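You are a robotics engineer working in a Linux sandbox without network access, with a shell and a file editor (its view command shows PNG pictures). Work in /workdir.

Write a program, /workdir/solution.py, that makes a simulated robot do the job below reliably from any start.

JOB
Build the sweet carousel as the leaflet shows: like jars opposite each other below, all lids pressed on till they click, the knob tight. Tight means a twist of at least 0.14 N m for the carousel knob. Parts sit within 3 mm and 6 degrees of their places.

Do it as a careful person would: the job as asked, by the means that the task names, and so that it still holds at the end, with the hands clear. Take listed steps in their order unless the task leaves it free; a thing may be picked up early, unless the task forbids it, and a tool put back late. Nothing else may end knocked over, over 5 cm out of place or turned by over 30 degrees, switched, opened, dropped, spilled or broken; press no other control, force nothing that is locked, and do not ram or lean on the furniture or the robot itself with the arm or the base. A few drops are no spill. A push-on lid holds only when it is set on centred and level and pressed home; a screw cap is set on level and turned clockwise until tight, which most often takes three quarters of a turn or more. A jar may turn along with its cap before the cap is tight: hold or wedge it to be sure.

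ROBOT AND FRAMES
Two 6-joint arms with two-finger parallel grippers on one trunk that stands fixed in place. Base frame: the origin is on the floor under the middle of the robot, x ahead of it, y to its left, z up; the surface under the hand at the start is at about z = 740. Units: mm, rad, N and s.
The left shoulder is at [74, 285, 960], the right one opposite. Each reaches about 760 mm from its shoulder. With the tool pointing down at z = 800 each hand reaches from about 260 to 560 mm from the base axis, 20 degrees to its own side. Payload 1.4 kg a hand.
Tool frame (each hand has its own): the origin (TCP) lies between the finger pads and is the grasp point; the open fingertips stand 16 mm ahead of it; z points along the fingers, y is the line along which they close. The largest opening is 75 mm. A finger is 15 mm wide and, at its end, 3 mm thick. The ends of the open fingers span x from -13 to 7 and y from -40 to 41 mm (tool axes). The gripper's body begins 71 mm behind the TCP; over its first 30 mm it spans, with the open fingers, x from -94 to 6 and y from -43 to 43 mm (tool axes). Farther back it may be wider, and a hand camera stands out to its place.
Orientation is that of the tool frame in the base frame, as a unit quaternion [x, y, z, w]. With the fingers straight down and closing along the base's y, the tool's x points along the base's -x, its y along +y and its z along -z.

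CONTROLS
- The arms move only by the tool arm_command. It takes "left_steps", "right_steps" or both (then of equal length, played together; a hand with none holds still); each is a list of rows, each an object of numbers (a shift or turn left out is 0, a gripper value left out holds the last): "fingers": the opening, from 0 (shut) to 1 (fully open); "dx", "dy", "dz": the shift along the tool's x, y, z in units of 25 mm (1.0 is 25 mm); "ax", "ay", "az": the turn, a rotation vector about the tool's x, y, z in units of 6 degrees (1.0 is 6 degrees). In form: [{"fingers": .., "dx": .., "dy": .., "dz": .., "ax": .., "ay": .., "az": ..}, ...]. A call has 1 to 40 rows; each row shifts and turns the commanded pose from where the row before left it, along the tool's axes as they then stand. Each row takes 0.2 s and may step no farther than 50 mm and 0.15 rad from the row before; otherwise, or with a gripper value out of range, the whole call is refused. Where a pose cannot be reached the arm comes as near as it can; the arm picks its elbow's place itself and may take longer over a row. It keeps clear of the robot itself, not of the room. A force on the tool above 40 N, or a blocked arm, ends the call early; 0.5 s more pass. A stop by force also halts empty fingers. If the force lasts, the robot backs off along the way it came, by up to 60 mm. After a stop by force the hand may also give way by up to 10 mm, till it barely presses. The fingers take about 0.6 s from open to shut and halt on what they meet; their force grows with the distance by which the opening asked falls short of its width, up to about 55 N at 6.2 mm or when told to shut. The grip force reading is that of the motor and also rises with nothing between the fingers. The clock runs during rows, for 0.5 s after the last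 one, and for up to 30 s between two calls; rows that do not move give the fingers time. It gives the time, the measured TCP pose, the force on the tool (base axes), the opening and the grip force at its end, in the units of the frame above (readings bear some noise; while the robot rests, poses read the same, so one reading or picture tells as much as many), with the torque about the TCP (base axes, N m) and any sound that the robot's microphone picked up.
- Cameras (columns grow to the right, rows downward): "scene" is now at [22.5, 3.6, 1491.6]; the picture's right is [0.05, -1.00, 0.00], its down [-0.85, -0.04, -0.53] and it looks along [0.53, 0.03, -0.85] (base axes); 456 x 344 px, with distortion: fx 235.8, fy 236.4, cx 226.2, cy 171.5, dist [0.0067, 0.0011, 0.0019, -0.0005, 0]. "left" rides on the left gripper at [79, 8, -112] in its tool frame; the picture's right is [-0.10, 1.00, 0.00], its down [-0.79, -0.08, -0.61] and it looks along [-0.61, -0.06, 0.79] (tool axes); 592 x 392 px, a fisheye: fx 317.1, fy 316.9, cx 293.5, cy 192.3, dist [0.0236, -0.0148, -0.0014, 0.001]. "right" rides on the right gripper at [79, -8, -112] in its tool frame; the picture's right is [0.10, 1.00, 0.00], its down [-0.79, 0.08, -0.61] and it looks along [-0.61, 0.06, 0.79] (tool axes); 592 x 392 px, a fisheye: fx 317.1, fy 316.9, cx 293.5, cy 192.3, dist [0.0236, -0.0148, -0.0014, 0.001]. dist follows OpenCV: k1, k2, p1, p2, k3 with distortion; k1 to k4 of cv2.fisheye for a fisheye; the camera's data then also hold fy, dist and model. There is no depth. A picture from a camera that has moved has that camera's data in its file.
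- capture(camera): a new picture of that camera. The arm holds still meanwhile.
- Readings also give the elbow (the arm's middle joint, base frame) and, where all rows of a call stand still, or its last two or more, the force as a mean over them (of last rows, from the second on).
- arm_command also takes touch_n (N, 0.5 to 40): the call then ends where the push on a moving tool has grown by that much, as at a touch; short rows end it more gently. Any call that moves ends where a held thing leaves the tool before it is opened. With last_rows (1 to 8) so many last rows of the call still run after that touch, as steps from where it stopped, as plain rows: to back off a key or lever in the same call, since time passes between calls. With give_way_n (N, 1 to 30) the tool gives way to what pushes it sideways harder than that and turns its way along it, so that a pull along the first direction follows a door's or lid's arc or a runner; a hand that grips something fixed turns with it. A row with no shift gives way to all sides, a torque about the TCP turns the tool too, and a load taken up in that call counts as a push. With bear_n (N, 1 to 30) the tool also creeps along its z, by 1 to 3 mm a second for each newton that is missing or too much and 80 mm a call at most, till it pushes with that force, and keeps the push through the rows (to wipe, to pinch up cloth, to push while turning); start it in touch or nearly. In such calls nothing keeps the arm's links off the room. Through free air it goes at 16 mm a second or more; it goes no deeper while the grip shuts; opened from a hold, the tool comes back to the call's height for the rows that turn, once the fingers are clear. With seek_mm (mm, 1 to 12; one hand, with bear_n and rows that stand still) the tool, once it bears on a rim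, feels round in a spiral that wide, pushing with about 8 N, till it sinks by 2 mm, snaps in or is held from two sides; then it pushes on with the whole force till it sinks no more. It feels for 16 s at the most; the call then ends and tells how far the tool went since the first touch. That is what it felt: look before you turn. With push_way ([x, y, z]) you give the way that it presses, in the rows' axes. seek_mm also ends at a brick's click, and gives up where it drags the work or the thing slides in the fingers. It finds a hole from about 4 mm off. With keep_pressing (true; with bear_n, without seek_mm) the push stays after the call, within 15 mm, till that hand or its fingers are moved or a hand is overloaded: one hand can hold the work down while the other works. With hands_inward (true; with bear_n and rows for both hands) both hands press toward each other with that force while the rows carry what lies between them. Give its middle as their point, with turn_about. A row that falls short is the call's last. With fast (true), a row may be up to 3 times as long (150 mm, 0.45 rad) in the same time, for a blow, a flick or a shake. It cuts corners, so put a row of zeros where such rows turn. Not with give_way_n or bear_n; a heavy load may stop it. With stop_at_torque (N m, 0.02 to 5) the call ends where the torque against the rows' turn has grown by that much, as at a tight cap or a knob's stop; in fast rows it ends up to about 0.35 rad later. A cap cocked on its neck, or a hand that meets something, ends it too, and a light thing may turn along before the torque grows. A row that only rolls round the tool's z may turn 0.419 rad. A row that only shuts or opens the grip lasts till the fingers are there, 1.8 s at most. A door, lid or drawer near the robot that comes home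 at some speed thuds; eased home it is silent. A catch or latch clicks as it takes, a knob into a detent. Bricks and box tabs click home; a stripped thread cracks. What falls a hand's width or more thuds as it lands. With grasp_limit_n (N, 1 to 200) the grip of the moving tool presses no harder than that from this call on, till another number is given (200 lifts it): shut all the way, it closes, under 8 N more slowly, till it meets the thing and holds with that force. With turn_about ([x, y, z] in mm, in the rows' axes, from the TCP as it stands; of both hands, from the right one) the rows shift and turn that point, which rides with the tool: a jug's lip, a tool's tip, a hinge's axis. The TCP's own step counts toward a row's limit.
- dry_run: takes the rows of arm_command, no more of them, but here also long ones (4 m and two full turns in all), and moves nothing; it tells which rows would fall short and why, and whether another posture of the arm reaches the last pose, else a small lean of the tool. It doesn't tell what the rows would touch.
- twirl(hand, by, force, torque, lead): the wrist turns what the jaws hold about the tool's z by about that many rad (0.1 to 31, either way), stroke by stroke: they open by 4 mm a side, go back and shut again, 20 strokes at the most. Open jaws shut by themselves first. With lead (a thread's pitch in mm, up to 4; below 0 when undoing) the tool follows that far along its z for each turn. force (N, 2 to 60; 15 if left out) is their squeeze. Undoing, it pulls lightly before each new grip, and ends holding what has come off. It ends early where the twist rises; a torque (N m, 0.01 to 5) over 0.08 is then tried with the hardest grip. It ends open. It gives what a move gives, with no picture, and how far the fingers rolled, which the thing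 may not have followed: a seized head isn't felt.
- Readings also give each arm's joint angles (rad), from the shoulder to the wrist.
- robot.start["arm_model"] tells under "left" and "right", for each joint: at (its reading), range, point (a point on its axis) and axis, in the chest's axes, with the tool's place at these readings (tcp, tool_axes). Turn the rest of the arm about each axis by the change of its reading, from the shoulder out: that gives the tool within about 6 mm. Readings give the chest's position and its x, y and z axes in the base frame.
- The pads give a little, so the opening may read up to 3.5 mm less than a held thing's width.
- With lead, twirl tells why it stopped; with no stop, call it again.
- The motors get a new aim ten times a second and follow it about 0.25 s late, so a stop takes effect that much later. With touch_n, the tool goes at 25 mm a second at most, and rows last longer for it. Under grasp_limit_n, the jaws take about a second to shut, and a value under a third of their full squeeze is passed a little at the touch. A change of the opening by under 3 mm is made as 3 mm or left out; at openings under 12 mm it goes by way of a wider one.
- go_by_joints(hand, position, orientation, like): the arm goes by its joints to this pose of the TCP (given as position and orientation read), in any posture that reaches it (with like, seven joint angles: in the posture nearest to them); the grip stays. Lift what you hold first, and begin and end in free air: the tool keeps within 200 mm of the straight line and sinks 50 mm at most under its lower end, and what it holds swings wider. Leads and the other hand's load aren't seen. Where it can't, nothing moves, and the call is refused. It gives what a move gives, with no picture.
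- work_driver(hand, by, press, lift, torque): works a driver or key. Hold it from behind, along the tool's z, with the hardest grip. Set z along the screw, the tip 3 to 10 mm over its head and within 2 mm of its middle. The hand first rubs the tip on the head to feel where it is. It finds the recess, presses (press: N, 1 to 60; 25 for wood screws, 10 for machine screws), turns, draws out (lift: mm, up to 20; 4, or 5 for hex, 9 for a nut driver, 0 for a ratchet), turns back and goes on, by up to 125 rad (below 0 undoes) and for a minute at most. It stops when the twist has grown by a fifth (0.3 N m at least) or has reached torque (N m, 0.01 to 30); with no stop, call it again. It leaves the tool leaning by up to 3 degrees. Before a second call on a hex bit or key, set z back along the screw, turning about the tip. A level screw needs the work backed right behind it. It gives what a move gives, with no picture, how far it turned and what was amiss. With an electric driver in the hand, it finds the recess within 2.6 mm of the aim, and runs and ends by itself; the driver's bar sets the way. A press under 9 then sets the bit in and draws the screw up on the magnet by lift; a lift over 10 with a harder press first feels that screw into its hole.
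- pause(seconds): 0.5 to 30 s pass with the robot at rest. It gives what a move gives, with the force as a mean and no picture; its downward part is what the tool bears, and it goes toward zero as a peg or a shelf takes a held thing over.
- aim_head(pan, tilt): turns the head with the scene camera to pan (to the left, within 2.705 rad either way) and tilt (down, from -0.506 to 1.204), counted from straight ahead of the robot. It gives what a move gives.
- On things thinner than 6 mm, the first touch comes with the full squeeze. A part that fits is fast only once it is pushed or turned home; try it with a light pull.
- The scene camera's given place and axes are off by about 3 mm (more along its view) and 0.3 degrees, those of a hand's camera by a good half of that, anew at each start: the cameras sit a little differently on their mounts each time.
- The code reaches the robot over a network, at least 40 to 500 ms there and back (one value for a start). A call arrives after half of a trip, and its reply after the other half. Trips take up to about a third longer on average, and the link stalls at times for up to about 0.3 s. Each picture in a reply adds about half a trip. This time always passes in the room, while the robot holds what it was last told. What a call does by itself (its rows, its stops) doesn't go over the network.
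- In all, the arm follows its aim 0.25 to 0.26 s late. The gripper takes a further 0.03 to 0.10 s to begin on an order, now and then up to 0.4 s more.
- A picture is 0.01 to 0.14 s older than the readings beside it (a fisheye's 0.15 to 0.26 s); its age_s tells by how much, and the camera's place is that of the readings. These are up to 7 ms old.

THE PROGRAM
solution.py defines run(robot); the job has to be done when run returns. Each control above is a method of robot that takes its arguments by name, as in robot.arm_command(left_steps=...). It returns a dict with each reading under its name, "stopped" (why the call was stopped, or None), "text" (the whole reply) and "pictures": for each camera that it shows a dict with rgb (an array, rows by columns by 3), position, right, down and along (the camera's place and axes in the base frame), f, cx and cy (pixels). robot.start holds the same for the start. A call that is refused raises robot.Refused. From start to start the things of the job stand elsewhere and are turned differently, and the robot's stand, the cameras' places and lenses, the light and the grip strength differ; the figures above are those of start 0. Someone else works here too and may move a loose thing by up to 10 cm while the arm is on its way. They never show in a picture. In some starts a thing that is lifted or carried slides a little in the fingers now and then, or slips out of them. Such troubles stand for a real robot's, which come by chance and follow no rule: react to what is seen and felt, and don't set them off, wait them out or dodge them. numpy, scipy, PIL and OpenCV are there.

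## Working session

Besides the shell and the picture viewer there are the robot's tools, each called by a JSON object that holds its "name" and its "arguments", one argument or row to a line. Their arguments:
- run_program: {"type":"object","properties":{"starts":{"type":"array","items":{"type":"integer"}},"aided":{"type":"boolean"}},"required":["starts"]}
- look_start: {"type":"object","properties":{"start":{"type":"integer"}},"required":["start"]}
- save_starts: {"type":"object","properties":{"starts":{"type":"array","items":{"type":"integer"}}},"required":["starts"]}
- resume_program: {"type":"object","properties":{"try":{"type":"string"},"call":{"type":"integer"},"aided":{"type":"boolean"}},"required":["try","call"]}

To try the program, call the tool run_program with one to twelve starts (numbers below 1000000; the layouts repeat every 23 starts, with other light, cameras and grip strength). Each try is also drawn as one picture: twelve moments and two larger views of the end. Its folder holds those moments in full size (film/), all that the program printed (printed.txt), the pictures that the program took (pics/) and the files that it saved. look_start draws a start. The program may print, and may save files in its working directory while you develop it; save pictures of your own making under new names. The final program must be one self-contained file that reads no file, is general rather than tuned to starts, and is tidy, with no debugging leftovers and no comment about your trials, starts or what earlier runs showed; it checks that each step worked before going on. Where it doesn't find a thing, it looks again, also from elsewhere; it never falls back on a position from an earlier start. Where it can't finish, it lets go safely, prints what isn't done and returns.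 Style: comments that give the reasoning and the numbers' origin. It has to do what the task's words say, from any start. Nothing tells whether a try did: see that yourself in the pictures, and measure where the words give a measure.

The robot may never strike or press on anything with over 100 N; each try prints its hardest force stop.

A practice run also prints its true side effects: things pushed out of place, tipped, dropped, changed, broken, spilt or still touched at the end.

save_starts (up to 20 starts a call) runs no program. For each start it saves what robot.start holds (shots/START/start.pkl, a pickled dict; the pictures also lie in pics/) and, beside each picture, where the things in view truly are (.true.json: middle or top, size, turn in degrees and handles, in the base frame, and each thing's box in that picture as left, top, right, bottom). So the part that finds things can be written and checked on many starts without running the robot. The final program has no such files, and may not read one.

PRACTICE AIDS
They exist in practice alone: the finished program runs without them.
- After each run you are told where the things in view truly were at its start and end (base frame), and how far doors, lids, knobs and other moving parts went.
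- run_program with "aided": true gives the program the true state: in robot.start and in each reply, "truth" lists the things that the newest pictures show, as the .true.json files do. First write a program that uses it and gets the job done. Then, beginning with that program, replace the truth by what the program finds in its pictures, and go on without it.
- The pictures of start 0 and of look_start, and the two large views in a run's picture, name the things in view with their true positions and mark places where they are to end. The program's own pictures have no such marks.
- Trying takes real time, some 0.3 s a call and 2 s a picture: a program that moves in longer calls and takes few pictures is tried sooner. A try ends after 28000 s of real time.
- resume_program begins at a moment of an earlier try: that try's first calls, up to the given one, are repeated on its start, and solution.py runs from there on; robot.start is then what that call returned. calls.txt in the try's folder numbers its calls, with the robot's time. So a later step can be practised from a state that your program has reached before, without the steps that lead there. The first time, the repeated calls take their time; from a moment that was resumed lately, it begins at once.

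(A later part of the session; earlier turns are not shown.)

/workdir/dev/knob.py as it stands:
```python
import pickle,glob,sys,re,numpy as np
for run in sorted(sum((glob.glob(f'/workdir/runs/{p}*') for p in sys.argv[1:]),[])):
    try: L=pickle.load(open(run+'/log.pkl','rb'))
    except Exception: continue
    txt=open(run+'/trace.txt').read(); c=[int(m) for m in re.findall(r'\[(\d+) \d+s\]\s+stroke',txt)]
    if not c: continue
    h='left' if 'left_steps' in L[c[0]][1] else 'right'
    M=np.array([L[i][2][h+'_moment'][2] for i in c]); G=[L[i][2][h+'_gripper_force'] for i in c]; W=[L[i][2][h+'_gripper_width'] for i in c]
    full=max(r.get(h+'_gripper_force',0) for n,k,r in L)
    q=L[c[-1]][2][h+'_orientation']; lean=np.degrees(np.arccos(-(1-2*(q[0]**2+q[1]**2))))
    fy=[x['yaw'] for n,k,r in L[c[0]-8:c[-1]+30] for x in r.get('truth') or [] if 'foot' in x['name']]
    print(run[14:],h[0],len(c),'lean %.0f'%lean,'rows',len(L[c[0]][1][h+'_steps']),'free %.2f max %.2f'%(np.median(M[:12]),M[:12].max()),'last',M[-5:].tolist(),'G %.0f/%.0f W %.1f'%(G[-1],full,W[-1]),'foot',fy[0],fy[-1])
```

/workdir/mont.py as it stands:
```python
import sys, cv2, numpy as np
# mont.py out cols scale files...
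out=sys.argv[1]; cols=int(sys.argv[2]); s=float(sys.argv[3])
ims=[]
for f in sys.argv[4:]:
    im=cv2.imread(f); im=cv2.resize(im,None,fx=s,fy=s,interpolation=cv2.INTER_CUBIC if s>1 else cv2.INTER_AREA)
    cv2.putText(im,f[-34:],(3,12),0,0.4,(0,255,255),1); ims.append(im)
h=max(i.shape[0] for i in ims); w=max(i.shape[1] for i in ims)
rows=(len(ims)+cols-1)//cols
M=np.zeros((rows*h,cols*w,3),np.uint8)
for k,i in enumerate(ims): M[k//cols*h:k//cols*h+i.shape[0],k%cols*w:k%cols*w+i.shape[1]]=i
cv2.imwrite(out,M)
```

```bash
cd /workdir; cat src/h_job.py
```

```text
# ---------------------------------------------------------------- the job

# How far the hand may lean. Tipped backward, it lifts its camera over the robot's plate, for parts that stand by it.
EASY_LEANS = np.array([32, 38, 44, 50, 53, 56]) * DEG
LEANS = np.r_[EASY_LEANS, np.array([25, 60, 15, 64, 68, 72, 0, -15]) * DEG]
LIDS = ("white lid", "blue lid")
HEMMED_IN = 2.5         # the strain of a pick with about 5 mm to spare
# Heights above the foot's underside: the top of the threaded stud, and the spindle's shoulder below it.
STUD_TOP, SHOULDER = 221.0, 208.0
# The knob rests 4 mm down on the stud and is tight with its underside about on the shoulder.
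KNOB_REST, KNOB_PITCH = STUD_TOP - 4, 1.25
POCKET_FLOOR, POCKET_DEPTH = 3.0, 7.0
LID_DEPTH = 7.6         # how far a lid comes down over its jar: 7 mm when set on, 8.3 when pressed home
TIPS_APART = 14.0       # the opening for pressing with both fingertips


class Job(Hands):
    def fitted(self, *names):
        return [part for name in names for part in self.world.named(name) if part.fitted]

    def facing(self, arm, tier, place):
        """The turn of a tier that brings this place on it to the side nearest the arm."""
        return wrap(bearing(shoulder(arm.hand) - tier.place()) - bearing(place - tier.place()))

    def far_round(self, arm, tier, place):
        """A cost for working far round a tier, where the spindle and the jars get between the camera and the place."""
        return (self.facing(arm, tier, place) / (100 * DEG)) ** 4

    @staticmethod
    def bother(angle):
        """What turning a tier by this angle costs, on the scale of the planner's strain."""
        return 1 + .4 * abs(angle) if angle else 0

    # -- from the table into a seat

    def settings(self, arm, part, seats):
        """For each lean, the best (cost, seat, turn of its tier) for this arm to set such a part into."""
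        options = {lean: [] for lean in LEANS}
        tier, ways = seats[0].tier(), [(seats, 0)]
        if tier:
            seat = min(seats, key=lambda seat: abs(self.facing(arm, tier, seat.place())))
            if abs(self.facing(arm, tier, seat.place())) > 20 * DEG:
                ways.append(([seat], self.facing(arm, tier, seat.place())))
        for some, angle in ways:
            with (tier or part).turned(angle):
                planner = self.planner(arm)
                for seat, lean in itertools.product(some, LEANS):
                    strain = planner.setting(part, usual_hold(part.kind, lean), seat)[0]
                    strain += self.far_round(arm, tier, seat.place()) if tier else 0
                    options[lean].append((strain + self.bother(angle), seat, angle))
        return {lean: cheapest(options[lean]) for lean in LEANS}

    def plans(self, parts, seats):
        """Ways to get on with these like parts, each a cost and an action with its arguments."""
        picks, sets = {}, {}
        for arm in self.arms:
            planner = self.planner(arm)
            for lean, setting in self.settings(arm, parts[0], seats).items():
                # At a middling lean the hand's camera sees both the sides and the tops of things.
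                unease = ((lean - 38 * DEG) / (35 * DEG)) ** 2
                picks[arm, lean] = cheapest((planner.pick(part, lean)[0] + unease + part.grudge(arm, lean), part) for part in parts)
                sets[arm, lean] = setting[0] + unease, *setting[1:]
        for (arm, lean), (cost, part) in picks.items():
            more, seat, angle = sets[arm, lean]
            yield (cost + more, self.turn_tier, seat.tier(), angle) if angle else (cost + more, self.bring, arm, part, lean, seat)
        # A part that no single hold can bring to its seat is first stood where a better hold can be had.
        giver = min(picks, key=lambda key: picks[key][0])
        taker = min((key for key in sets if 0 < key[1] <= 50 * DEG), key=lambda key: sets[key][0])
        yield picks[giver][0] + sets[taker][0] + 2.5, self.hand_on, picks[giver][1], *giver, *taker

    def advance(self, seats):
        """Does the next thing toward fitting one more part. seats lists, for each kind, the seats that it may take."""
        self.find(seats)
        if any(self.make_room(part) for part in self.movable() if part.name not in seats):
            return
        waiting = [part for name in seats for part in self.world.named(name) if not part.fitted]
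        # A part that sits badly blocks its seat, so it is set anew first.
        waiting = [part for part in waiting if part.seat] or waiting
        kinds = {part.name: [other for other in waiting if other.name == part.name] for part in waiting}
        cost, action, *arguments = cheapest(plan for name, parts in kinds.items() for plan in self.plans(parts, seats[name]))
        if cost < np.inf:
            action(*arguments)
        elif not self.clear_way(waiting[0]):
            self.peek(self.nearest_arms(waiting[0].place())[0], waiting[0].place())
            raise Trouble(f"no arm can bring the {waiting[0].name} to its place")

    def movable(self):
        """The parts that may be stood elsewhere on the table for a while; none is moved more than twice."""
        return [part for part in self.world.parts if part.kind.grip and self.world.loose(part) and not part.lost and part.moves < 2]

    def easiest_pick(self, part, *until, gone=()):
        """The least strain of taking a part, with the heading, the arm and the lean for it."""
        return cheapest((*planner.pick(part, lean, gone=gone), planner.arm, lean)
                        for planner in (self.planner(arm, *until) for arm in self.arms) for lean in LEANS)

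    def make_room(self, part):
        """Moves a part that is wanted later, if the growing carousel would hem it in. True if something was moved."""
        later = [self.planner(arm, part.name) for arm in self.nearest_arms(part.place())]
        if any(planner.pick(part, lean)[0] < HEMMED_IN for lean in LEANS for planner in later):
            return False
        now, later = self.easiest_pick(part)[0], self.easiest_pick(part, part.name)[0]
        return self.move_aside(part) if now + 1 < later else later == np.inf and self.clear_way(part)

    def clear_way(self, part):
        """Moves the neighbour that is most in the way of taking a part, if it is the neighbours that prevent it."""
        others = [other for other in self.movable() if other is not part]
        strain, heading, arm, lean = self.easiest_pick(part, gone=others)
        if strain + 1 >= self.easiest_pick(part)[0]:
            return False
        hand = as_blobs(np.vstack(arm.balls(grasp_pose(part.place(), part.kind, heading, lean), open_width(part.kind))))
        return self.move_aside(min(others, key=lambda other: gaps(hand, np.array(part_blobs(other, other.pose()))).min()))

    def move_aside(self, part):
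        strain, _, arm, lean = self.easiest_pick(part)
        if strain < np.inf:
            self.hand_on(part, arm, lean, self.nearest_arms(self.world.named("foot")[0].place())[0], 38 * DEG)
        return strain < np.inf

    def hand_on(self, part, arm, lean, taker, its_lean):
        part.moves += 1
        seat = self.free_spot(arm, part, usual_hold(part.kind, lean), taker, its_lean)
        self.bring(arm, part, lean, seat)

    def bring(self, arm, part, lean, seat):
        part.attempts.append((arm, lean))
        if not self.take(arm, part, lean):
            return
        arm.last_lid = part if part.name in LIDS and seat.host else None
        for tries_left in (2, 1, 0):
            try:
                self.lower(arm, seat)
                if part.name == "knob" and seat.host:
                    self.start_thread(arm, seat)
                break
            except Trouble as trouble:
                holds = self.still_holds(arm)
                # What slips out right over its seat has most likely dropped into it.
                if not holds and seat.host and apart(part.place(), seat.place()) < 5:
                    break
                if not holds or not tries_left:
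                    raise
                print(f"Once more, as {trouble}.")
        self.let_go(arm, seat)
        if seat.host:
            self.confirm(arm, part)

    # -- turning a tier

    def turn_tier(self, tier, angle):
        """Turns a tier toward this angle by leading one of its jars round; a fingertip on the plate would slip."""

        def heading(arm, jar):
            # Halfway between the arm's own plane and facing the spindle.
            own = bearing(jar.place() - shoulder(arm.hand))
            return own + wrap(bearing(tier.place() - jar.place()) - own) / 2

        def at(arm, jar, lean, turned=0.0):
            with tier.turned(turned):
                return grasp_pose(jar.place(), jar.kind, heading(arm, jar), lean)

        jars, options = [part for part in self.world.parts if part.parent is tier and part.fitted], [(np.inf,)]
        for arm in self.arms:
            worst = dict.fromkeys(itertools.product(jars, EASY_LEANS), 0)
            for share in np.linspace(0, 1, 6):
                with tier.turned(share * angle):
                    planner = self.planner(arm)
                    for jar, lean in worst:
                        poses = [shifted(at(arm, jar, lean), height * UP) for height in (0, hover_height(jar.kind))]
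                        strain = planner.strain(poses, open_width(jar.kind), touched=(jar, tier))
                        worst[jar, lean] = max(worst[jar, lean], strain + self.far_round(arm, tier, jar.place()))
                options += [(strain + 3 * (1 - share), arm, *how, share * angle) for how, strain in worst.items() if share > .3]
        strain, *how = cheapest(options)
        if strain == np.inf:
            raise Trouble(f"no arm can turn the {tier.name}")
        arm, jar, lean, angle = how
        if not self.reach(arm, jar, lean, heading(arm, jar)):
            return
        self.pinch(arm, jar, 15)
        hold = invert(arm.pose()) @ jar.pose()
        try:
            arm.follow([at(arm, jar, lean, u * angle) for u in pace(abs(angle) / .2)], free=False, rest=2)
        finally:
            before, after = (bearing(place - tier.place()) for place in (jar.place(), (arm.pose() @ hold)[:3, 3]))
            tier.spin_by(after - before, 0)
            self.world.jostle(jar, spun=15)
            arm.grip(open_width(jar.kind, 7))
            self.withdraw(arm, jar, tier)
        self.confirm(arm, jar)

    def learn_spin(self, arm, tier):
        if tier.spin_unknown():
            self.world.look("scene")
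        for aside in (0, .6, -.6):
            if tier.spin_unknown():
                self.peek(arm, tier.place(), 280, 45 * DEG, aside)
        if tier.spin_unknown():
            raise Trouble(f"can't see how the {tier.name} is turned")

    # -- pressing a lid home

    def pressing_pose(self, arm, lid, lean, height=0):
        top = apply(lid.pose(), [0, 0, lid.kind.solids[0][2]])
        return fingertip_pose(top + height * UP, bearing(top - shoulder(arm.hand)), lean)

    def pressings(self, lid):
        """Ways to press a lid, each (cost, turn of its tier, arm, lean, lid). An upright, near hand pushes hardest."""
        tier = lid.seat.tier()
        for arm in self.arms:
            facing = self.facing(arm, tier, lid.place())
            for angle in (0, facing) if abs(facing) > 15 * DEG else (0,):
                with tier.turned(angle):
                    planner = self.planner(arm)
                    poses = {lean: [self.pressing_pose(arm, lid, lean, height) for height in (-5, 25)]
                             for lean in np.arange(5, 41, 5) * DEG}
                for lean, (low, high) in poses.items():
                    # Lids click at up to 18 N. Off to the side, the push also turns the tier.
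                    weak = max(0, 23 + 3 * lid.failures - arm.strength(low)) / 3
                    aside = ((facing - angle) / (55 * DEG / (1 + lid.failures))) ** 4
                    strain = planner.strain([low, high], TIPS_APART, touched=lid.chain()[:2])
                    yield strain + weak + aside + self.bother(angle), angle, arm, lean, lid

    def press(self, arm, lean, lid):
        self.travel(arm, self.pressing_pose(arm, lid, lean, 25), TIPS_APART)
        self.world.belief.loosen(lid, play(1, 1, 1.5))
        self.confirm(arm, lid)
        self.travel(arm, self.pressing_pose(arm, lid, lean, 25), TIPS_APART)
        touch, force, arm.last_lid = self.pressing_pose(arm, lid, lean), 6, lid
        try:
            # A light push first tips the tier as far as it goes. Each harder one starts from where the arm's links
            # have given way to.
            down = eased(lambda u: shifted(touch, 25 * (1 - u) * UP), arm.pose(), touch, 12)
            arm.follow(down + [touch] * 3, free=False, push=[0] * len(down) + [2, 4, force])
            touch = arm.pose()
            for more in np.unique(np.minimum([17, 21, 25, 29], arm.strength(touch))):
                arm.follow([shifted(touch, (arm.pose() - touch)[2, 3] * UP)] * 4, free=False,
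                           push=np.linspace(force, more, 5)[1:], rest=2)
                force = more
                if lid.clicked:
                    break
            arm.follow([touch] * 5, free=False, push=np.linspace(force, 0, 6)[1:], rest=0)
        except Trouble as trouble:
            print(f"Pressing ended early, as {trouble}.")
        self.world.jostle(lid, spun=15)
        self.withdraw(arm, *lid.chain()[:2])
        self.world.belief.loosen(lid, play(1, 1, 1.5))
        self.confirm(arm, lid)
        lid.fast = lid.clicked
        if not lid.fast:
            lid.failures += 1
            # After two presses without a click it is lifted off and set on anew.
            lid.fitted = lid.failures % 2 == 1
            raise Trouble(f"the {lid.name} did not click at {force:.0f} N")

    # -- screwing the knob on
    # The hand can't point straight down at that height, so it leans and swings about the spindle instead of rolling.

    def start_thread(self, arm, seat):
        """Turns the knob a little while it is still held, so that its thread bites before the fingers open."""
        planner, hold, heading = self.planner(arm), arm.held.local, heading_of(arm.pose())

        def at(angle):
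            return tool_for(hold, seat.place() - 4 * UP, heading - angle)

        angle = next((angle for angle in np.arange(60, 20, -10) * DEG
                      if planner.strain([at(angle)], arm.opening, touched=(seat.host,)) < 2), 20 * DEG)
        arm.follow([at(u * angle) for u in pace(angle / .09)], free=False)

    def swings(self, knob):
        """Ways to work the knob, each (cost, arm, lean, how far the hand can swing to either side)."""
        for arm in self.arms:
            planner, own = self.planner(arm), bearing(knob.place() - shoulder(arm.hand))
            for lean, span in itertools.product(np.arange(30, 61, 6) * DEG, np.arange(20, 61, 10) * DEG):
                poses = [grasp_pose(knob.place(), knob.kind, own + u * span, lean) for u in (1, -1, 0)]
                yield planner.strain(poses, open_width(knob.kind, 6), touched=knob.chain()) + 2 / span, arm, lean, span

    def screw(self):
        """Step: turns the knob clockwise, stroke by stroke, till the pads slip on it."""
        if not self.stack("knob", KNOB_REST):
            return False
        world, knob = self.world, self.fitted("knob")[0]
        if knob.fast:
            return True
        cost, arm, lean, span = cheapest(self.swings(knob))
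        if cost == np.inf:
            raise Trouble("no arm can turn the knob")
        own, opening = bearing(knob.place() - shoulder(arm.hand)), open_width(knob.kind, 6)
        sink = KNOB_PITCH * span / np.pi

        def at(angle, height=0):
            return grasp_pose(knob.place() + height * UP, knob.kind, own + angle, lean)

        self.travel(arm, shifted(at(span, 25), -15 * ray(own + span)), opening)
        world.look(arm.hand)
        arm.move(at(span))
        firm = 0
        try:
            # Half as many strokes again as the thread's length calls for.
            for stroke in range(int(1.5 * (KNOB_REST - SHOULDER) / sink) + 4):
                self.pinch(arm, knob, 45)
                # The stroke ends before it has slowed down, as the twist in the pads relaxes within a second.
                reply = arm.follow([at(span * (1 - 2 * u), -1 - sink * u) for u in pace(2 * span / .13)[:-3]], free=False, rest=0)
                # Turning freely, the joints' friction reads as up to 0.1 N m; at 45 N the pads slip at about 0.3.
                firm = firm + 1 if reply[arm.hand + "_moment"][2] > .22 else 0
                knob.local[2, 3] = max(SHOULDER + .5, knob.local[2, 3] - sink * (firm == 0))
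                world.belief.loosen(knob, play(0, .5))
                # After the last stroke the hand swings back only halfway, where it has most room to leave.
                back = span if firm == 2 else 2 * span
                arm.follow([at(u * back - span) for u in pace(back / .145)], opening)
                if firm == 2:
                    break
                if stroke % 6 == 5:
                    world.look(arm.hand)
        finally:
            arm.grip(opening)
            self.withdraw(arm, knob)
        knob.seat = knob.seat._replace(spot=np.array([0, 0, SHOULDER + 1]))
        world.belief.loosen(knob, play(.5, 2.5, 1.5))
        world.jostle(self.fitted("small tier")[0], spun=15)
        if firm < 2:
            raise Trouble("the knob turns without getting tight")
        self.confirm(arm, knob)
        knob.fast = True
        return True

    # -- the steps: each call does one more thing, and tells whether the step is complete

    def stack(self, name, height):
        """Step: threads a part onto the spindle, to rest with its underside at this height."""
        if not self.fitted(name):
            self.find(["foot"])
            catches = tuple(edge - height for edge in (STUD_TOP, SHOULDER) if edge > height)
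            # The holes are up to 0.4 mm wider than the spindle, which lets a tier lean by a few degrees.
            loose = play(.5, .6, 2.5) if KINDS[name].pockets else play(.3, .4, .7)
            self.advance({name: [Seat(self.world.named("foot")[0], np.array([0, 0, height]), catches, loose)]})
        return bool(self.fitted(name))

    def fill(self, tier_name, *names):
        """Step: stands jars in a tier's pockets. With two kinds, those alike go opposite each other."""
        tier = self.fitted(tier_name)[0]
        pockets = [Seat(tier, np.r_[place, POCKET_FLOOR], (POCKET_DEPTH,), play(.7, .4, .7)) for place in tier.kind.pockets]
        filled = {i: jar.name for i, pocket in enumerate(pockets) for jar in self.fitted(*names)
                  if np.array_equal(jar.seat.spot, pocket.spot)}
        if len(filled) < len(pockets):
            self.learn_spin(self.nearest_arms(tier.place())[0], tier)
            self.advance({name: [pocket for i, pocket in enumerate(pockets) if i not in filled
                                 and all((other == name) == ((i - k) % len(names) == 0) for k, other in filled.items())]
                          for name in names if len(self.fitted(name)) < KINDS[name].count})
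        return len(filled) == len(pockets)

    def cap(self, name, *jar_names):
        """Step: sets a lid on each jar and presses it till it clicks. The tier is turned only when nothing is handy."""
        jars, lids = self.fitted(*jar_names), self.fitted(name)
        bare = [jar for jar in jars if not any(lid.parent is jar for lid in lids)]
        if not bare and all(lid.fast for lid in lids):
            return True
        tier = jars[0].parent
        self.learn_spin(self.nearest_arms(tier.place())[0], tier)
        ways = [way for lid in lids if not lid.fast for way in self.pressings(lid)]
        cost, angle, *how = cheapest(ways + [(1e9, 0)])
        if how and not angle:
            self.press(*how)
        elif bare:
            self.advance({name: [Seat(jar, np.array([0, 0, jar.kind.solids[-1][2] - LID_DEPTH]), (LID_DEPTH,), play(.3, .7, 1))
                                 for jar in bare]})
        elif how:
            self.turn_tier(tier, angle)
        else:
            raise Trouble(f"no arm can press the {name}")
        return False

    def persist(self, steps):
        """Works on the first of these steps that isn't complete, till all are. So a mishap to an earlier step is
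        mended too. It gives up when the same trouble comes for the fifth time."""
        troubles = []
        for _ in range(50):
            try:
                self.empty_hands()
                if all(step(*arguments) for _, step, *arguments in steps):
                    return
            except (Trouble, self.robot.Refused) as trouble:
                troubles.append(str(trouble))
                if troubles.count(str(trouble)) == 5:
                    raise Trouble(trouble)
                print(f"Trying again, as {trouble}.")
        raise Trouble("it does not get on")

    def finish(self):
        """Leaves nothing in the fingers and both arms clear of the table."""
        for action, *arguments in [(self.empty_hands,)] + [(self.park, arm) for arm in self.arms]:
            try:
                action(*arguments)
            except (Trouble, self.robot.Refused) as trouble:
                print(f"While clearing the hands: {trouble}.")

    def steps(self):
        """The leaflet's steps; the foot already stands on the table. Each part rests on the one before it."""
        return [("the washer", self.stack, "washer", 35),
                ("the large tier", self.stack, "large tier", 43),
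                ("the large jars", self.fill, "large tier", "grape jar", "lemon jar"),
                ("the white lids", self.cap, "white lid", "grape jar", "lemon jar"),
                ("the sleeve", self.stack, "sleeve", 73),
                ("the small tier", self.stack, "small tier", 148),
                ("the knob", self.screw),
                ("the mint jars", self.fill, "small tier", "mint jar"),
                ("the blue lids", self.cap, "blue lid", "mint jar")]


def run(robot):
    job = Job(robot)
    steps, done = job.steps(), 0
    try:
        job.survey()
        for done, (what, *_) in enumerate(steps):
            job.persist(steps[:done + 1])
            print(f"Done: {what}.")
    except (Trouble, robot.Refused) as trouble:
        print(f"Giving up, as {trouble}. Not done: {', '.join(what for what, *_ in steps[done:])}.")
    finally:
        job.finish()
```

```bash
cd /workdir; ls runs | tail -12; cat dev/t8.py; cat dev/tap.py | head -80; cat dev/steady.py; cat dev/q.py; cat tr.sh
```

```text
035_start10
036_start0
037_start13
038_start14
038_start16
038_start17
038_start18
038_start19
038_start20
038_start21
038_start22
038_start3
def main(robot): whole(robot)


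# ======== development harness
import pickle, io, os, time, traceback, sys
np.set_printoptions(suppress=True,precision=1,linewidth=220)
NAME={"small jar lid":"blue lid","carousel knob":"knob",'carousel foot':'foot','nylon washer':'washer','large carousel tier':'large tier','small carousel tier':'small tier','lemon drop jar':'lemon jar','grape drop jar':'grape jar','mint drop jar':'mint jar','spindle sleeve':'sleeve','large jar lid':'white lid'}
class Tap:
    def __init__(s,r): s.r=r; s.start=r.start; s.Refused=r.Refused; s.LOG=[('start',None,r.start)]; s.n=0; s.truth=r.start.get('truth'); s.t=0; s.f=open('trace.txt','w')
    def say(s,*a): print(f'[{s.n} {s.t:.0f}s]',*a,file=s.f,flush=True)
    def __getattr__(s,name):
        def f(**k):
            r=getattr(s.r,name)(**k); s.n+=1; s.LOG.append((name,k,r)); s.t=r.get('time',s.t)
            if r.get('truth'): s.truth=r['truth']
            for l in r['text'].split('\n'):
                if name!='capture' and l and ('out of reach' in l or not l.startswith(('left','right','chest','head','time','stops so far'))): s.say('  TEXT',l[:400])
            return r
        return f
class Pk(pickle.Pickler):
    def persistent_id(s,o):
        if isinstance(o,Tap): return 'tap'
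        if isinstance(o,type) and globals().get(o.__name__) is o and o.__module__==Tap.__module__: return o.__name__
        if isinstance(o,Kind): return 'kind:'+[n for n in KINDS if KINDS[n] is o][0]
class Upk(pickle.Unpickler):
    def persistent_load(s,i): return TAP if i=='tap' else KINDS[i[5:]] if i.startswith('kind:') else globals()[i]
def checkpoint(b,tag):
    with open(f'ck_{tag}.pkl','wb') as f: Pk(f).dump((TAP.n,b))
    TAP.say('CHECKPOINT',tag)
def restore(path):
    n,b=Upk(open(path,'rb')).load(); TAP.n=n; return b
def short(p): return p.name[0]+p.name.split()[-1][0]+str([q for q in p.belief.owners if getattr(q,'name',0)==p.name].index(p))
_look=World.look
def look(s,camera):
    before={p:p.place() for p in s.parts}
    shot=_look(s,camera); im=cv2.resize(shot.image[...,::-1].astype(np.uint8),None,fx=1.5,fy=1.5,interpolation=cv2.INTER_CUBIC)
    for p,line in s.outlines(shot,[p for p in s.parts if p.sighting and not p.lost]).items():
        uv=shot.trace(p.pose(),line)[0]
        for u in uv[shot.shows(uv,p.parent is not shot.camera.parent)]: cv2.circle(im,tuple(np.round(((u+.5)*1.5-.5)*16).astype(int).tolist()),10,(255,255,0) if p.sighting.share else (0,0,255),-1,cv2.LINE_AA,4)
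    cv2.imwrite(f'o{TAP.n:03d}.jpg',im if camera=='scene' else im[::-1,::-1])
    def jump(p): return 999 if p not in before else np.linalg.norm(p.place()-before[p])
    TAP.say('  look',camera,' '.join('%s:%.1f/%d'%(short(p),p.sighting.share,p.sighting.surprise)+('*%d'%jump(p) if jump(p)>5 else '')+'!'*int(p.lost) for p in s.parts if p.sighting and (p.sighting.share<.6 or p.sighting.surprise>8 or isinstance(p.parent,Arm) or jump(p)>5)),'n',sum(s.seen(p) for p in s.parts))
    return shot
World.look=look
def true(name,near=None):
    c=[t for t in TAP.truth or [] if NAME.get(t['name'],t['name'])==name]
    if near is not None and c: c=[min(c,key=lambda t:np.linalg.norm(np.array(t['centre'])-near))]
    return [(t['centre'],t['foot_top_z'],t['tilt'],t['yaw']) for t in c]
def run(robot):
    global TAP
    TAP=Tap(robot)
    try: main(TAP)
    except Exception: traceback.print_exc(file=sys.stdout); traceback.print_exc(file=TAP.f)
    finally: pickle.dump(TAP.LOG,open('log.pkl','wb')); TAP.f.close()
import pickle,glob,sys
exec(''.join(open(f).read() for f in sorted(glob.glob('/workdir/src/*.py'))))
np.set_printoptions(suppress=True,precision=2,linewidth=200)
P=lambda r,h:frame(r[h+'_position'],Rotation.from_quat(r[h+'_orientation']).as_matrix())
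A=[]
for run in sorted(glob.glob(f'/workdir/runs/{sys.argv[1]}*')):
    L=pickle.load(open(run+'/log.pkl','rb')); M={h:invert(P(L[0][2],h))@camera_frame(L[0][2]['pictures'][h]) for h in SIDE}; last={h:P(L[0][2],h) for h in SIDE}; big=[]
    for i,(n,k,r) in enumerate(L):
        if n=='capture' and k['camera']!='scene':
            h=k['camera']; T=camera_frame(r['pictures'][h])@invert(M[h]); d=np.linalg.norm(T[:3,3]-last[h][:3,3]); A.append((inverse(h,T)[2],d))
            if d>2: big.append('%d:%.0f'%(i,d))
        elif 'left_position' in r: last={h:P(r,h) for h in SIDE}
    print(run[14:],big)
A=np.array(A)
for a,b in ((0,.7),(.7,1),(1,1.3),(1.3,1.6),(1.6,2),(2,4)):
    d=A[(A[:,0]>a)&(A[:,0]<=b),1]
    if len(d): print(a,b,len(d),np.percentile(d,[50,75,90,99]))
# q.py run a b : per call the read pose, q3, the commanded step since the last call against the step made
import pickle,glob,sys
exec(''.join(open(f).read() for f in sorted(glob.glob('/workdir/src/*.py'))))
np.set_printoptions(suppress=True,precision=1,linewidth=200)
L=pickle.load(open(glob.glob(f'/workdir/runs/{sys.argv[1]}')[0]+'/log.pkl','rb'))
a,b=int(sys.argv[2]),int(sys.argv[3])
P=lambda r,h:frame(r[h+'_position'],Rotation.from_quat(r[h+'_orientation']).as_matrix())
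last={h:P(L[0][2],h) for h in SIDE}
for i,(n,k,r) in enumerate(L):
    if n=='arm_command':
        h='left' if 'left_steps' in k else 'right'; aim=last[h]
        for row in k[h+'_steps']: aim=aim@nudge(np.r_[[row.get(c,0)*25 for c in('dx','dy','dz')],[row.get(c,0)*6*DEG for c in('ax','ay','az')]])
        T=P(r,h)
        if a<=i<=b: print(i,h[0],len(k[h+'_steps']),T[:3,3],'lean %.1f'%(180-tilt(T)/DEG),'cmd-got',aim[:3,3]-T[:3,3],'q3 %.2f'%inverse(h,T)[2],r[h+'_joint angles'][3],'F',np.array(r[h+'_force']),'w',r[h+'_gripper_width'],'OOR' if 'out of reach' in r['text'] else '')
        last[h]=T
    elif a<=i<=b: print(i,n,*k.values())
#!/bin/bash
# tr.sh run from to : compact trace
f=$(ls -d /workdir/runs/$1*)/trace.txt
awk -v a=${2:-0} -v b=${3:-9999} '{n=substr($1,2)+0} n>=a&&n<=b' $f | grep -v LAYOUT | grep -v 'look [a-z]*  n' | sed 's/  */ /g; s/\[ /[/g; s/ \]/]/g' | cut -c1-150
```

```bash
cd /workdir; python dev/knob.py 038 2>&1 | cut -c1-220 | head -30
```

```text
038_start14 r 20 lean 60 rows 23 free 0.07 max 0.10 last [0.05, 0.06, 0.14, 0.39, 0.32] G 40/42 W 26.6 foot -91.0 -91.0
038_start16 l 22 lean 60 rows 23 free 0.06 max 0.11 last [0.17, 0.2, 0.2, 0.26, 0.29] G 42/56 W 26.9 foot -90.0 -91.0
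038_start17 l 20 lean 61 rows 23 free 0.04 max 0.08 last [0.04, 0.06, 0.01, 0.41, 0.54] G 42/54 W 26.9 foot -100.0 -100.0
038_start18 r 24 lean 58 rows 19 free 0.06 max 0.11 last [0.11, 0.11, 0.08, 0.4, 0.29] G 40/59 W 26.9 foot -84.0 -84.0
038_start19 l 20 lean 54 rows 23 free 0.06 max 0.10 last [0.05, 0.05, 0.18, 0.4, 0.4] G 39/61 W 26.7 foot -83.0 -83.0
038_start20 l 20 lean 56 rows 23 free 0.06 max 0.12 last [0.04, 0.07, 0.21, 0.57, 0.56] G 43/56 W 26.9 foot -92.0 -92.0
038_start21 l 19 lean 60 rows 23 free 0.05 max 0.11 last [0.08, 0.04, 0.06, 0.24, 0.36] G 42/54 W 26.6 foot -94.0 -94.0
038_start22 l 20 lean 52 rows 23 free 0.05 max 0.07 last [0.05, 0.06, 0.17, 0.38, 0.37] G 41/54 W 26.9 foot -89.0 -89.0
038_start3 l 20 lean 54 rows 23 free 0.06 max 0.09 last [0.06, 0.06, 0.17, 0.29, 0.27] G 41/54 W 26.9 foot -88.0 -88.0
```

```bash
cd /workdir; python dev/steady.py 038; cat runs/038_start20/printed.txt | cut -c1-200 | head -40; cat dev/xp.py
```

```text
038_start14 []
038_start16 []
038_start17 []
038_start18 []
038_start19 []
038_start20 ['18:5', '31:10', '547:3', '562:4', '571:5', '583:2', '602:4', '607:9', '610:4', '622:4', '631:5', '643:2', '673:4', '685:3']
038_start21 ['230:2', '232:2', '382:2', '472:2', '474:2']
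038_start22 []
038_start3 []
0 0.7 38 [0.69 1.38 3.91 9.38]
0.7 1 88 [0.66 0.86 1.63 4.89]
1 1.3 206 [0.59 0.77 0.99 1.41]
1.3 1.6 266 [0.61 0.81 1.15 1.8 ]
1.6 2 369 [0.68 0.98 1.31 1.79]
2 4 350 [0.67 0.89 1.26 1.97]
26 83s Trying again, as the fingers closed to 0 mm on the blue lid.
566 1405s Trying again, as the left arm doesn't get where it is sent.
626 1564s Trying again, as the left arm doesn't get where it is sent.
647 1621s Trying again, as the left arm doesn't get where it is sent.
655 1636s Trying again, as the hand stopped short of the blue lid.
664 1658s Trying again, as the fingers closed to 0 mm on the blue lid.
668 1670s Trying again, as the left arm doesn't get where it is sent.
689 1725s GIVING UP the left arm doesn't get where it is sent
690 1734s end
def fmt(x):
    if isinstance(x,Part): return short(x)+str(x.place().round().astype(int))
    if isinstance(x,Arm): return x.hand
    if isinstance(x,Seat): return 'seat'+str(x.place().round().astype(int))
    if isinstance(x,float): return '%.0f'%(x/DEG)
    return str(x)
def logged(cls,name,after=None):
    f=getattr(cls,name)
    def g(s,*a,**k):
        if not after: TAP.say(name,*map(fmt,a))
        try: return f(s,*a,**k)
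        finally:
            if after: TAP.say('  '+name,*after(s,*a))
    setattr(cls,name,g)
for n in ('bring','turn_tier','press','hand_on','start_thread'): logged(Job,n)
logged(World,'lose'); logged(Job,'reach')
_cen=World.centred
def centred(s,p,seat):
    TAP.say('  in',(p.place()-seat.place())@turn(2,heading_of(p.parent.pose()))); _cen(s,p,seat)
World.centred=centred
def tru(p):
    t=true(p.name,p.place()+p.kind.solids[-1][2]/2*UP)
    if not t: return ''
    d=apply(p.pose(),[0,0,p.kind.solids[-1][2]/2])-t[0][0]
    return 'err%s t%s'%(d,t[0][2]) if np.linalg.norm(d)<25 else ''
logged(Job,'inspect',lambda s,arm,seat,_:(arm.held.place()-seat.place(),'sd %.2f'%(s.spread(arm.held,seat.host) if seat.host else 0),'tilt %.1f'%(tilt(arm.held.pose())/DEG),tru(arm.held),tru(seat.host) if seat.host else ''))
logged(Job,'lower',lambda s,arm,seat:(arm.held.place()-seat.place(),'hd %.0f'%(wrap(heading_of(arm.pose())-bearing(seat.place()-shoulder(arm.hand)))/DEG),'q3 %.2f'%arm.q[2]))
_settle=Part.settle
def settle(p,slack=0):
    if sys._getframe(1).f_code.co_name=='confirm': TAP.say('  fitted',short(p),p.local[:3,3]-p.seat.spot,'tilt %.1f'%(tilt(p.local)/DEG),'share %.2f'%p.sighting.share,tru(p))
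    _settle(p,slack)
Part.settle=settle
_spin=Part.spin_by
def spin_by(p,a,d):
    if p.parent: TAP.say('  spin',short(p),'%.0f'%(a/DEG))
    _spin(p,a,d)
Part.spin_by=spin_by
_follow=Arm.follow
def follow(a,poses,opening=None,free=True,push=0.0,rest=1):
    r=_follow(a,poses,opening,free,push,rest); c=sys._getframe(1).f_code.co_name
    if c=='lower': TAP.say('  wiggle',(a.pose()[:3,3]-poses[-1][:3,3])@turn(2,heading_of(a.pose())))
    if c=='turn_tier' or c=='press' and np.max(push)>5: TAP.say('  push %.0f'%np.ravel(push)[-1],a.pose()[:3,3]-poses[-1][:3,3],np.array(r[a.hand+'_force']))
    if c=='screw' and not free: TAP.say('  stroke %.2f'%r[a.hand+'_moment'][2],a.pose()[:3,3]-poses[-1][:3,3],'z %.1f'%TAP.job.world.named('knob')[0].local[2,3])
    return r
Arm.follow=follow
import builtins
def print(*a,**k):
    if 'file' in k: return builtins.print(*a,**k)
    TAP.say('PRINT',*a)
    if not str(a[0]).startswith('Done'): builtins.print('%d %.0fs'%(TAP.n,TAP.t),*a)
def whole(robot,resume=None,first=0,last=9):
    job=TAP.job=restore(resume) if resume else Job(robot); steps=list(enumerate(job.steps()))[first:last]
    try:
        if not resume:
            job.survey(); TAP.say('LAYOUT',[(p.name,p.place()[:2].round().tolist()) for p in job.world.parts]); checkpoint(job,'0')
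        for i,st in steps:
            job.persist(job.steps()[:i+1]); print('Done',st[0]); checkpoint(job,str(i+1))
    except (Trouble,robot.Refused) as t: print('GIVING UP',t)
    job.finish(); print('end')
```

```bash
cd /workdir; ./tr.sh 038_start20 14 34; python dev/q.py 038_start20 14 34; echo; python dev/q.py 038_start20 556 575;  python dev/q.py 038_start20 596 612
```

```text
[16 64s] look left ss0:0.5/4 n 4
[26 83s] PRINT Trying again, as the fingers closed to 0 mm on the blue lid.
[26 83s] hand_on bl0[746 112 740] left 50 left 38
[26 83s] bring left bl0[746 112 740] 50 seat[447 -122 740]
[26 83s] reach left bl0[746 112 740] 50 -15
[28 86s] look left ss0:0.6/1 n 4
[31 92s] look left bl0:0.0/0 n 0
[31 92s] lose bl0[749 114 740]
[31 92s] bring right ww0[402 53 740] 50 seat[527 89 775]
[31 92s] reach right ww0[402 53 740] 50 53
14 l 40 [598.8 157.8 941.2] lean 57.4 cmd-got [ 0.7 -0.1 -8.1] q3 1.68 1.682 F [-3.2  1.2  0.8] w 59.9 
15 l 5 [609.1 141.1 868.2] lean 57.1 cmd-got [ 0.2 -0.7  0.7] q3 1.72 1.721 F [-1.3  0.4  0.4] w 59.9 
16 capture left
17 l 10 [732.8 112.4 797.9] lean 56.6 cmd-got [3.8 3.2 8.9] q3 0.71 0.717 F [-8.8  1.6  1.5] w 59.9 
18 capture left
19 l 4 [739.9 110.8 787.6] lean 58.6 cmd-got [-1.9  0.9 -6.3] q3 0.68 0.686 F [-5.6  2.1  1.2] w 59.9 
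20 l 4 [734.4 113.3 798.1] lean 56.9 cmd-got [ 1.5 -2.7 16.8] q3 0.70 0.696 F [ 9.8 -2.9 -1.5] w 59.9 
21 l 4 [737.2 109.9 788. ] lean 58.2 cmd-got [ -2.5   1.5 -17.9] q3 0.70 0.702 F [-5.   1.2  0.8] w 59.9 
22 l 4 [737.8 111.8 811.1] lean 58.0 cmd-got [ 4. -2. 21.] q3 0.69 0.691 F [-3.4  1.1 -0.9] w 59.9 
23 l 6 [737.8 112.  785.1] lean 58.4 cmd-got [ -5.9   1.9 -22.6] q3 0.71 0.71 F [-8.1  1.9  1. ] w 59.9 
24 l 2 [740.8 110.  787.7] lean 59.3 cmd-got [-3.   2.  -2.6] q3 0.70 0.696 F [-5.5  1.6  0.6] w 0.0 
25 l 2 [738.4 111.1 783.5] lean 58.6 cmd-got [ 2.4 -1.1  4.2] q3 0.70 0.703 F [-4.4  1.5  1.2] w 59.9 
26 l 6 [697.4 121.8 832.5] lean 59.1 cmd-got [ 0.3 -1.3 11.7] q3 1.19 1.189 F [ 5.1 -0.7 -0.2] w 59.9 
27 l 7 [619.2 142.4 860.2] lean 54.0 cmd-got [1.7 0.2 1.8] q3 1.61 1.607 F [ 3.9  0.1 -0.2] w 59.9 
28 capture left
29 l 9 [746.1 110.  827.5] lean 57.1 cmd-got [ -6.5   2.4 -27.5] q3 0.36 0.363 F [-6.2  1.2  1.9] w 59.9 
30 l 5 [739.9 112.2 804.2] lean 54.9 cmd-got [-2.2  0.9 -4.6] q3 0.40 0.415 F [-3.5  0.8  2.2] w 59.9 
31 capture left
32 l 38 [ 148.1  531.1 1003.9] lean 3.0 cmd-got [-6.  -5.  -8.9] q3 1.69 1.689 F [0.9 1.5 1.2] w 59.9 
33 r 36 [318.6 -41.8 850.4] lean 52.5 cmd-got [-0.5  3.3 -0.4] q3 2.59 2.588 F [-1.2 -2.1  0.2] w 54.0 
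34 capture right

556 capture left
557 l 16 [317.8 478.4 921.6] lean 17.1 cmd-got [0.2 0.1 2.1] q3 1.97 1.972 F [1.7 0.6 0.2] w 75.0 
558 capture left
559 l 25 [267.9 167.8 922.4] lean 17.1 cmd-got [-3.   0.4  1.2] q3 2.21 2.21 F [ 1.7 -0.2  0.4] w 75.0 
560 capture left
561 l 23 [638.1 255.4 887.5] lean 39.4 cmd-got [2.6 1.4 2.9] q3 0.71 0.709 F [-6.9  0.4 -0.7] w 75.0 
562 capture left
563 l 8 [601.3 268.7 867.1] lean 59.3 cmd-got [-1.9  1.6  4.6] q3 1.67 1.677 F [ 4.6  0.1 -0.5] w 60.2 
564 capture left
565 l 12 [737.2 123.2 819.7] lean 61.6 cmd-got [ -6.4  -2.5 -26. ] q3 0.51 0.518 F [-9.6  1.9  2.2] w 60.2 
566 l 5 [727.  122.1 796.2] lean 58.5 cmd-got [ 5.3  0.6 11.9] q3 0.49 0.496 F [-9.2  2.3  0.9] w 60.2 
567 l 11 [617.9 248.4 863. ] lean 59.0 cmd-got [-1.4  2.9 10.5] q3 1.58 1.583 F [ 5.5 -0.5 -0.1] w 60.2 
568 capture left
569 capture scene
570 l 8 [634.9 255.3 886.9] lean 39.4 cmd-got [ 6.2 -1.7 -3.4] q3 0.77 0.771 F [-5.8  0.1 -2.1] w 75.0 
571 capture left
572 l 33 [ 145.1  535.2 1007.6] lean 4.6 cmd-got [-6.2 -1.7  2. ] q3 1.69 1.691 F [0.9 1.1 1.1] w 75.0 
573 capture scene
574 l 29 [381.9  52.6 975.7] lean 29.8 cmd-got [-0.5 -4.6 -1.6] q3 1.66 1.66 F [-2.1  2.3 -0.7] w 75.0 
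575 capture left
596 capture left
597 l 16 [320.5 477.4 922.7] lean 17.1 cmd-got [-3.   0.2  4.3] q3 1.96 1.962 F [2.1 0.8 0.8] w 75.0 
598 capture left
599 l 25 [269.6 169.2 923.7] lean 17.2 cmd-got [-2.4 -1.2  0.2] q3 2.20 2.204 F [ 1.  -0.4  1.1] w 75.0 
600 capture left
601 l 22 [635.4 254.2 888.3] lean 39.4 cmd-got [4.7 4.6 0.8] q3 0.73 0.731 F [-7.6 -0.3 -2.1] w 75.0 
602 capture left
603 l 8 [600.7 270.2 866. ] lean 59.4 cmd-got [-3.3 -0.4  7.6] q3 1.68 1.682 F [ 2.7 -0.2 -0.7] w 60.2 
604 capture left
605 l 12 [736.7 123.5 818.7] lean 61.7 cmd-got [ -5.7  -2.1 -26. ] q3 0.54 0.555 F [-10.    2.4   1.8] w 60.2 
606 l 5 [732.5 122.7 808.6] lean 59.8 cmd-got [-0.3 -0.5 -0.3] q3 0.44 0.468 F [-7.1  1.3  2. ] w 60.2 
607 capture left
608 capture scene
609 l 12 [643.3 258.7 894.5] lean 39.6 cmd-got [-1.5  5.6 12.9] q3 0.64 0.637 F [ 6.3 -0.6  0.8] w 75.0 
610 capture left
611 l 33 [ 144.5  531.  1006.9] lean 4.1 cmd-got [-0.4 -3.2 -5.8] q3 1.70 1.698 F [0.7 0.9 0.4] w 75.0 
612 capture scene
```

```bash
cd /workdir; grep LAYOUT runs/038_start22/trace.txt | cut -c1-700; ./tr.sh 038_start22 10 110 | head -70
```

```text
[12 45s] LAYOUT [('large tier', [397.0, 623.0]), ('small tier', [407.0, 381.0]), ('foot', [467.0, 185.0]), ('blue lid', [320.0, 51.0]), ('blue lid', [280.0, -116.0]), ('blue lid', [359.0, -158.0]), ('white lid', [371.0, -33.0]), ('white lid', [261.0, 224.0]), ('white lid', [429.0, -139.0]), ('white lid', [310.0, -262.0]), ('grape jar', [547.0, -182.0]), ('grape jar', [428.0, 63.0]), ('lemon jar', [552.0, -86.0]), ('lemon jar', [515.0, 50.0]), ('mint jar', [603.0, -303.0]), ('mint jar', [449.0, -32.0]), ('washer', [340.0, 189.0]), ('knob', [333.0, 117.0]), ('sleeve', [354.0, 239.0]), ('mint jar', [291.0, -23.0])]
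[12 45s] CHECKPOINT 0
[12 45s] bring left ww0[340 189 740] 56 seat[467 185 775]
[12 45s] reach left ww0[340 189 740] 56 30
[15 69s] look left ff0:0.6/0 ww0:0.7/11 kk0:0.5/2 n 8
[19 78s] PRINT Trying again, as the fingers closed to 0 mm on the washer.
[19 78s] bring right ww0[340 189 740] 50 seat[467 185 775]
[19 78s] reach right ww0[340 189 740] 50 60
[22 101s] look right ww0:0.9/3*15 n 11
[22 101s] bring left ww0[351 199 740] 60 seat[467 185 775]
[22 101s] reach left ww0[351 199 740] 60 22
[25 125s] look left wl1:0.5/1 lj1:0.5/0 kk0:0.0/0 n 9
[27 132s] TEXT stopped in row 2 (left hand): the held thing left the tool; the commanded pose is now the measured one
[27 132s] PRINT Trying again, as the left arm was stopped: stopped in row 2 (left hand): the held thing left the tool; the commanded pose is now the m
[27 132s] bring right ww0[350 199 740] 56 seat[467 185 775]
[27 132s] reach right ww0[350 199 740] 56 60
[30 153s] look right ww0:1.0/3*13 n 11
[30 153s] bring left ww0[362 206 740] 56 seat[467 185 775]
[30 153s] reach left ww0[362 206 740] 56 -58
[34 179s] look left wl1:0.6/0 n 15
[36 182s] look left bl2:0.5/0 wl1:0.5/4 kk0:0.0/0 n 10
[40 191s] PRINT Trying again, as the fingers closed to 18 mm on the washer.
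[40 191s] bring right ww0[362 206 740] 60 seat[467 185 775]
[40 191s] reach right ww0[362 206 740] 60 52
[44 217s] look right ww0:1.0/5*18 ss0:0.8/0*5 n 9
[44 217s] bring left ww0[375 193 740] 64 seat[467 186 775]
[44 217s] reach left ww0[375 193 740] 64 33
[49 242s] look left ff0:0.5/0 kk0:0.5/2 n 8
[54 255s] look left ff0:0.5/0 ww0:0.8/0 n 5
[54 255s] inspect [0.1 -1.2 215.7] sd 0.84 tilt 0.2 err[5. 2.2 0.7] t0 err[3.9 1.4 0.5] t0
[56 257s] look left ww0:0.8/0 n 5
[57 257s] inspect [1. 0.5 193.6] sd 0.76 tilt 0.4 err[4.8 1.9 0.6] t0 err[3.8 1.4 0.5] t0
[64 270s] in [-0.7 -0.8 176.9]
[66 275s] wiggle [2. 0.5 -2.9]
[67 278s] wiggle [4.3 -0.4 1.2]
[68 282s] wiggle [-1.5 0.3 -5.5]
[68 282s] in [0.4 0.4 165.3]
[69 287s] lower [1.5 -0.1 0.3] hd 7 q3 2.48
[72 291s] look left wl2:0.0/0 ss0:0.0/0 n 8
[72 291s] fitted ww0 [0.4 -0.1 -0.4] tilt 0.3 share 0.96 err[5.2 1.3 -0.4] t0
[72 291s] PRINT Done the washer
[72 291s] CHECKPOINT 1
[72 291s] bring left lt0[397 624 740] 56 seat[467 185 783]
[72 291s] reach left lt0[397 624 740] 56 44
[74 301s] look left lt0:0.9/9 n 2
[81 318s] look left lt0:0.8/1 n 2
[82 318s] look scene lt0:1.0/1 n 20
[82 318s] inspect [-0.8 -0.5 206.2] sd 0.54 tilt 0.5 err[3.8 1.7 0.2] t0 err[3.5 1.2 0.5] t0
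[84 321s] look left lt0:0.6/0 n 2
[85 321s] look scene lt0:1.0/0 n 20
[85 321s] inspect [0.2 0.7 187.3] sd 0.47 tilt 0.4 err[3.5 1. 0.3] t0 err[3.4 1.2 0.5] t0
[86 324s] in [0.5 1.7 170.9]
[87 325s] in [-0.1 -0.1 157.3]
[88 331s] lower [0.7 1.2 3.2] hd 14 q3 2.45
[89 333s] TEXT left hand out of reach, approached as far as the arm can: row 1 (row 1: the arm can't take that pose from this posture; short by 0.0 mm
[91 335s] look left lt0:0.0/0 n 6
[93 338s] spin lt0 -10
[93 338s] fitted lt0 [-0.5 -0.3 0.7] tilt 0.2 share 0.99 err[3.4 1.1 0.7] t0
[93 338s] PRINT Done the large tier
[93 338s] CHECKPOINT 2
[93 338s] bring right gj0[548 -183 740] 38 seat[455 122 786]
[93 338s] reach right gj0[548 -183 740] 38 21
[103 373s] look right gj0:1.0/1 n 5
[103 373s] inspect [-0.4 -1.1 42.2] sd 0.47 tilt 0.6 err[4. 0.6 0.2] t1 err[4. 0.5 0.4] t0
[105 376s] look right gj0:1.0/0 n 6
[105 376s] inspect [-0.6 -0.1 15.2] sd 0.36 tilt 0.1 err[4.2 0.6 0.2] t0 err[4. 0.5 0.4] t0
[107 382s] wiggle [-0.5 -1.2 -5.1]
[107 382s] in [-3. -1.3 -0.2]
[107 382s] lower [-0.1 -0.6 -0.] hd 7 q3 1.27
[110 385s] fitted gj0 [0.9 0. -0.1] tilt 0.6 share 0.97 err[4.2 0.6 0.6] t4
[110 385s] bring left lj0[552 -87 740] 38 seat[404 198 787]
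```

```bash
cd /workdir; python dev/q.py 038_start22 14 50 | cut -c1-130; python mont.py v/a.png 2 0.8 runs/038_start22/o015.jpg runs/038_start22/o025.jpg runs/038_start22/o036.jpg runs/038_start22/o049.jpg
```

```text
14 l 40 [325.1 185.  782.2] lean 54.0 cmd-got [-2.9  1.9 -2.9] q3 2.56 2.564 F [-0.1 -1.2  0.5] w 54.0 
15 capture left
16 l 4 [324.2 185.1 759.9] lean 54.1 cmd-got [ 1.  -0.4  0.2] q3 2.57 2.569 F [-1.  -0.5  1.1] w 54.0 
17 l 2 [323.3 186.1 758.2] lean 54.0 cmd-got [ 0.9 -1.   1.7] q3 2.58 2.58 F [-0.3  0.6  0.8] w 0.0 
18 l 2 [323.3 185.8 757.9] lean 53.9 cmd-got [0.  0.3 0.3] q3 2.58 2.58 F [ 0.3 -0.6  0.7] w 53.8 
19 l 5 [324.9 185.1 807.9] lean 53.9 cmd-got [ 2.3 -3.1  4. ] q3 2.55 2.55 F [-0.9 -0.7 -2.6] w 53.8 
20 l 35 [ 106.6  528.9 1007. ] lean 2.6 cmd-got [-0.4  1.3 -0.5] q3 1.67 1.667 F [ 0.3 -1.5 -0.9] w 53.8 
21 r 39 [271.5  69.  839.6] lean 47.8 cmd-got [ 0.9 -1.6 -7.7] q3 2.29 2.293 F [-0.2 -1.2  0.2] w 54.0 
22 capture right
23 r 38 [ 155.6 -512.3 1004.7] lean 2.6 cmd-got [ 1.4 -1.3  5.4] q3 1.67 1.674 F [-0.1  1.8 -1.3] w 54.0 
24 l 32 [332.6 195.9 780.9] lean 53.2 cmd-got [-1.4  4.1 -3.2] q3 2.70 2.702 F [ 0.5 -0.5  1.7] w 53.8 
25 capture left
26 l 5 [332.8 196.7 756.2] lean 53.4 cmd-got [ 2.6 -3.7  1.7] q3 2.70 2.702 F [-0.6 -0.6  2.1] w 53.8 
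27 l 2 [334.4 195.8 756.7] lean 53.5 cmd-got [-1.6  0.9 -0.5] q3 2.70 2.698 F [ 0.   0.4 -0.2] w 0.0 
28 l 30 [ 107.1  527.6 1006.2] lean 3.2 cmd-got [-0.7  1.9 -0.5] q3 1.67 1.67 F [ 0.1 -1.1 -0.8] w 0.0 
29 r 39 [266.9  57.6 839.6] lean 52.0 cmd-got [-3.3 -0.6 -3.9] q3 2.42 2.419 F [ 0.2 -0.5  1.4] w 54.0 
30 capture right
31 r 38 [ 156.8 -510.7 1004.9] lean 2.3 cmd-got [-0.4 -0.5  1.9] q3 1.68 1.682 F [-0.6  1.4 -1. ] w 54.0 
32 l 40 [273.8 336.  857. ] lean 52.3 cmd-got [-0.8 -3.6 -4.2] q3 2.45 2.449 F [-0.6  1.2  2.1] w 53.6 
33 l 2 [272.5 335.2 842.4] lean 52.4 cmd-got [0.8 0.5 1.2] q3 2.48 2.478 F [-0.1 -0.1  2.2] w 53.6 
34 capture left
35 l 10 [350.6 216.4 777.4] lean 51.8 cmd-got [-1.8  1.8 -2.3] q3 2.67 2.667 F [-0.3  1.7  2.1] w 53.6 
36 capture left
37 l 5 [350.4 215.8 752. ] lean 51.4 cmd-got [4.5 0.4 1.9] q3 2.66 2.665 F [-0.7  0.2  0.3] w 53.6 
38 l 2 [354.5 216.9 752.2] lean 51.8 cmd-got [-4.1 -1.1 -0.2] q3 2.66 2.665 F [-0.6  1.   1.9] w 18.1 
39 l 2 [354.6 217.1 752.2] lean 51.8 cmd-got [-0.1 -0.2  0. ] q3 2.66 2.665 F [-0.1  0.9  1.3] w 54.1 
40 l 6 [331.  255.8 798. ] lean 51.6 cmd-got [4.8 2.3 4.5] q3 2.67 2.674 F [ 1.3 -0.5 -1.6] w 54.1 
41 l 40 [ 108.1  527.1 1005.7] lean 2.8 cmd-got [-2.  -0.3  2.9] q3 1.68 1.681 F [-0.4 -2.4 -1.5] w 54.1 
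42 l 3 [ 105.9  527.4 1006.9] lean 2.8 cmd-got [-0.4 -0.  -0.4] q3 1.68 1.676 F [-0.7 -1.4 -0.2] w 54.1 
43 r 38 [290.9 112.8 843. ] lean 52.3 cmd-got [-3.7 -0.7 -7.2] q3 2.15 2.15 F [-0.6  0.   2.6] w 54.0 
44 capture right
45 r 37 [ 158.2 -509.  1007.9] lean 1.8 cmd-got [-1.2 -1.   0.7] q3 1.68 1.682 F [-0.1  0.1 -1.2] w 54.0 
46 l 26 [362.1 187.5 848.2] lean 54.1 cmd-got [ 3.3 -4.3 -0.8] q3 2.37 2.379 F [-1.2  0.9 -0.7] w 54.1 
47 capture left
48 l 6 [360.3 187.1 783.1] lean 53.9 cmd-got [-4.   4.  -2.7] q3 2.44 2.442 F [1.  0.8 1.2] w 54.1 
49 capture left
50 l 5 [360.4 186.4 758.3] lean 53.9 cmd-got [-0.7 -0.8 -0.1] q3 2.45 2.45 F [-0.1 -0.9  1.1] w 54.1 
```

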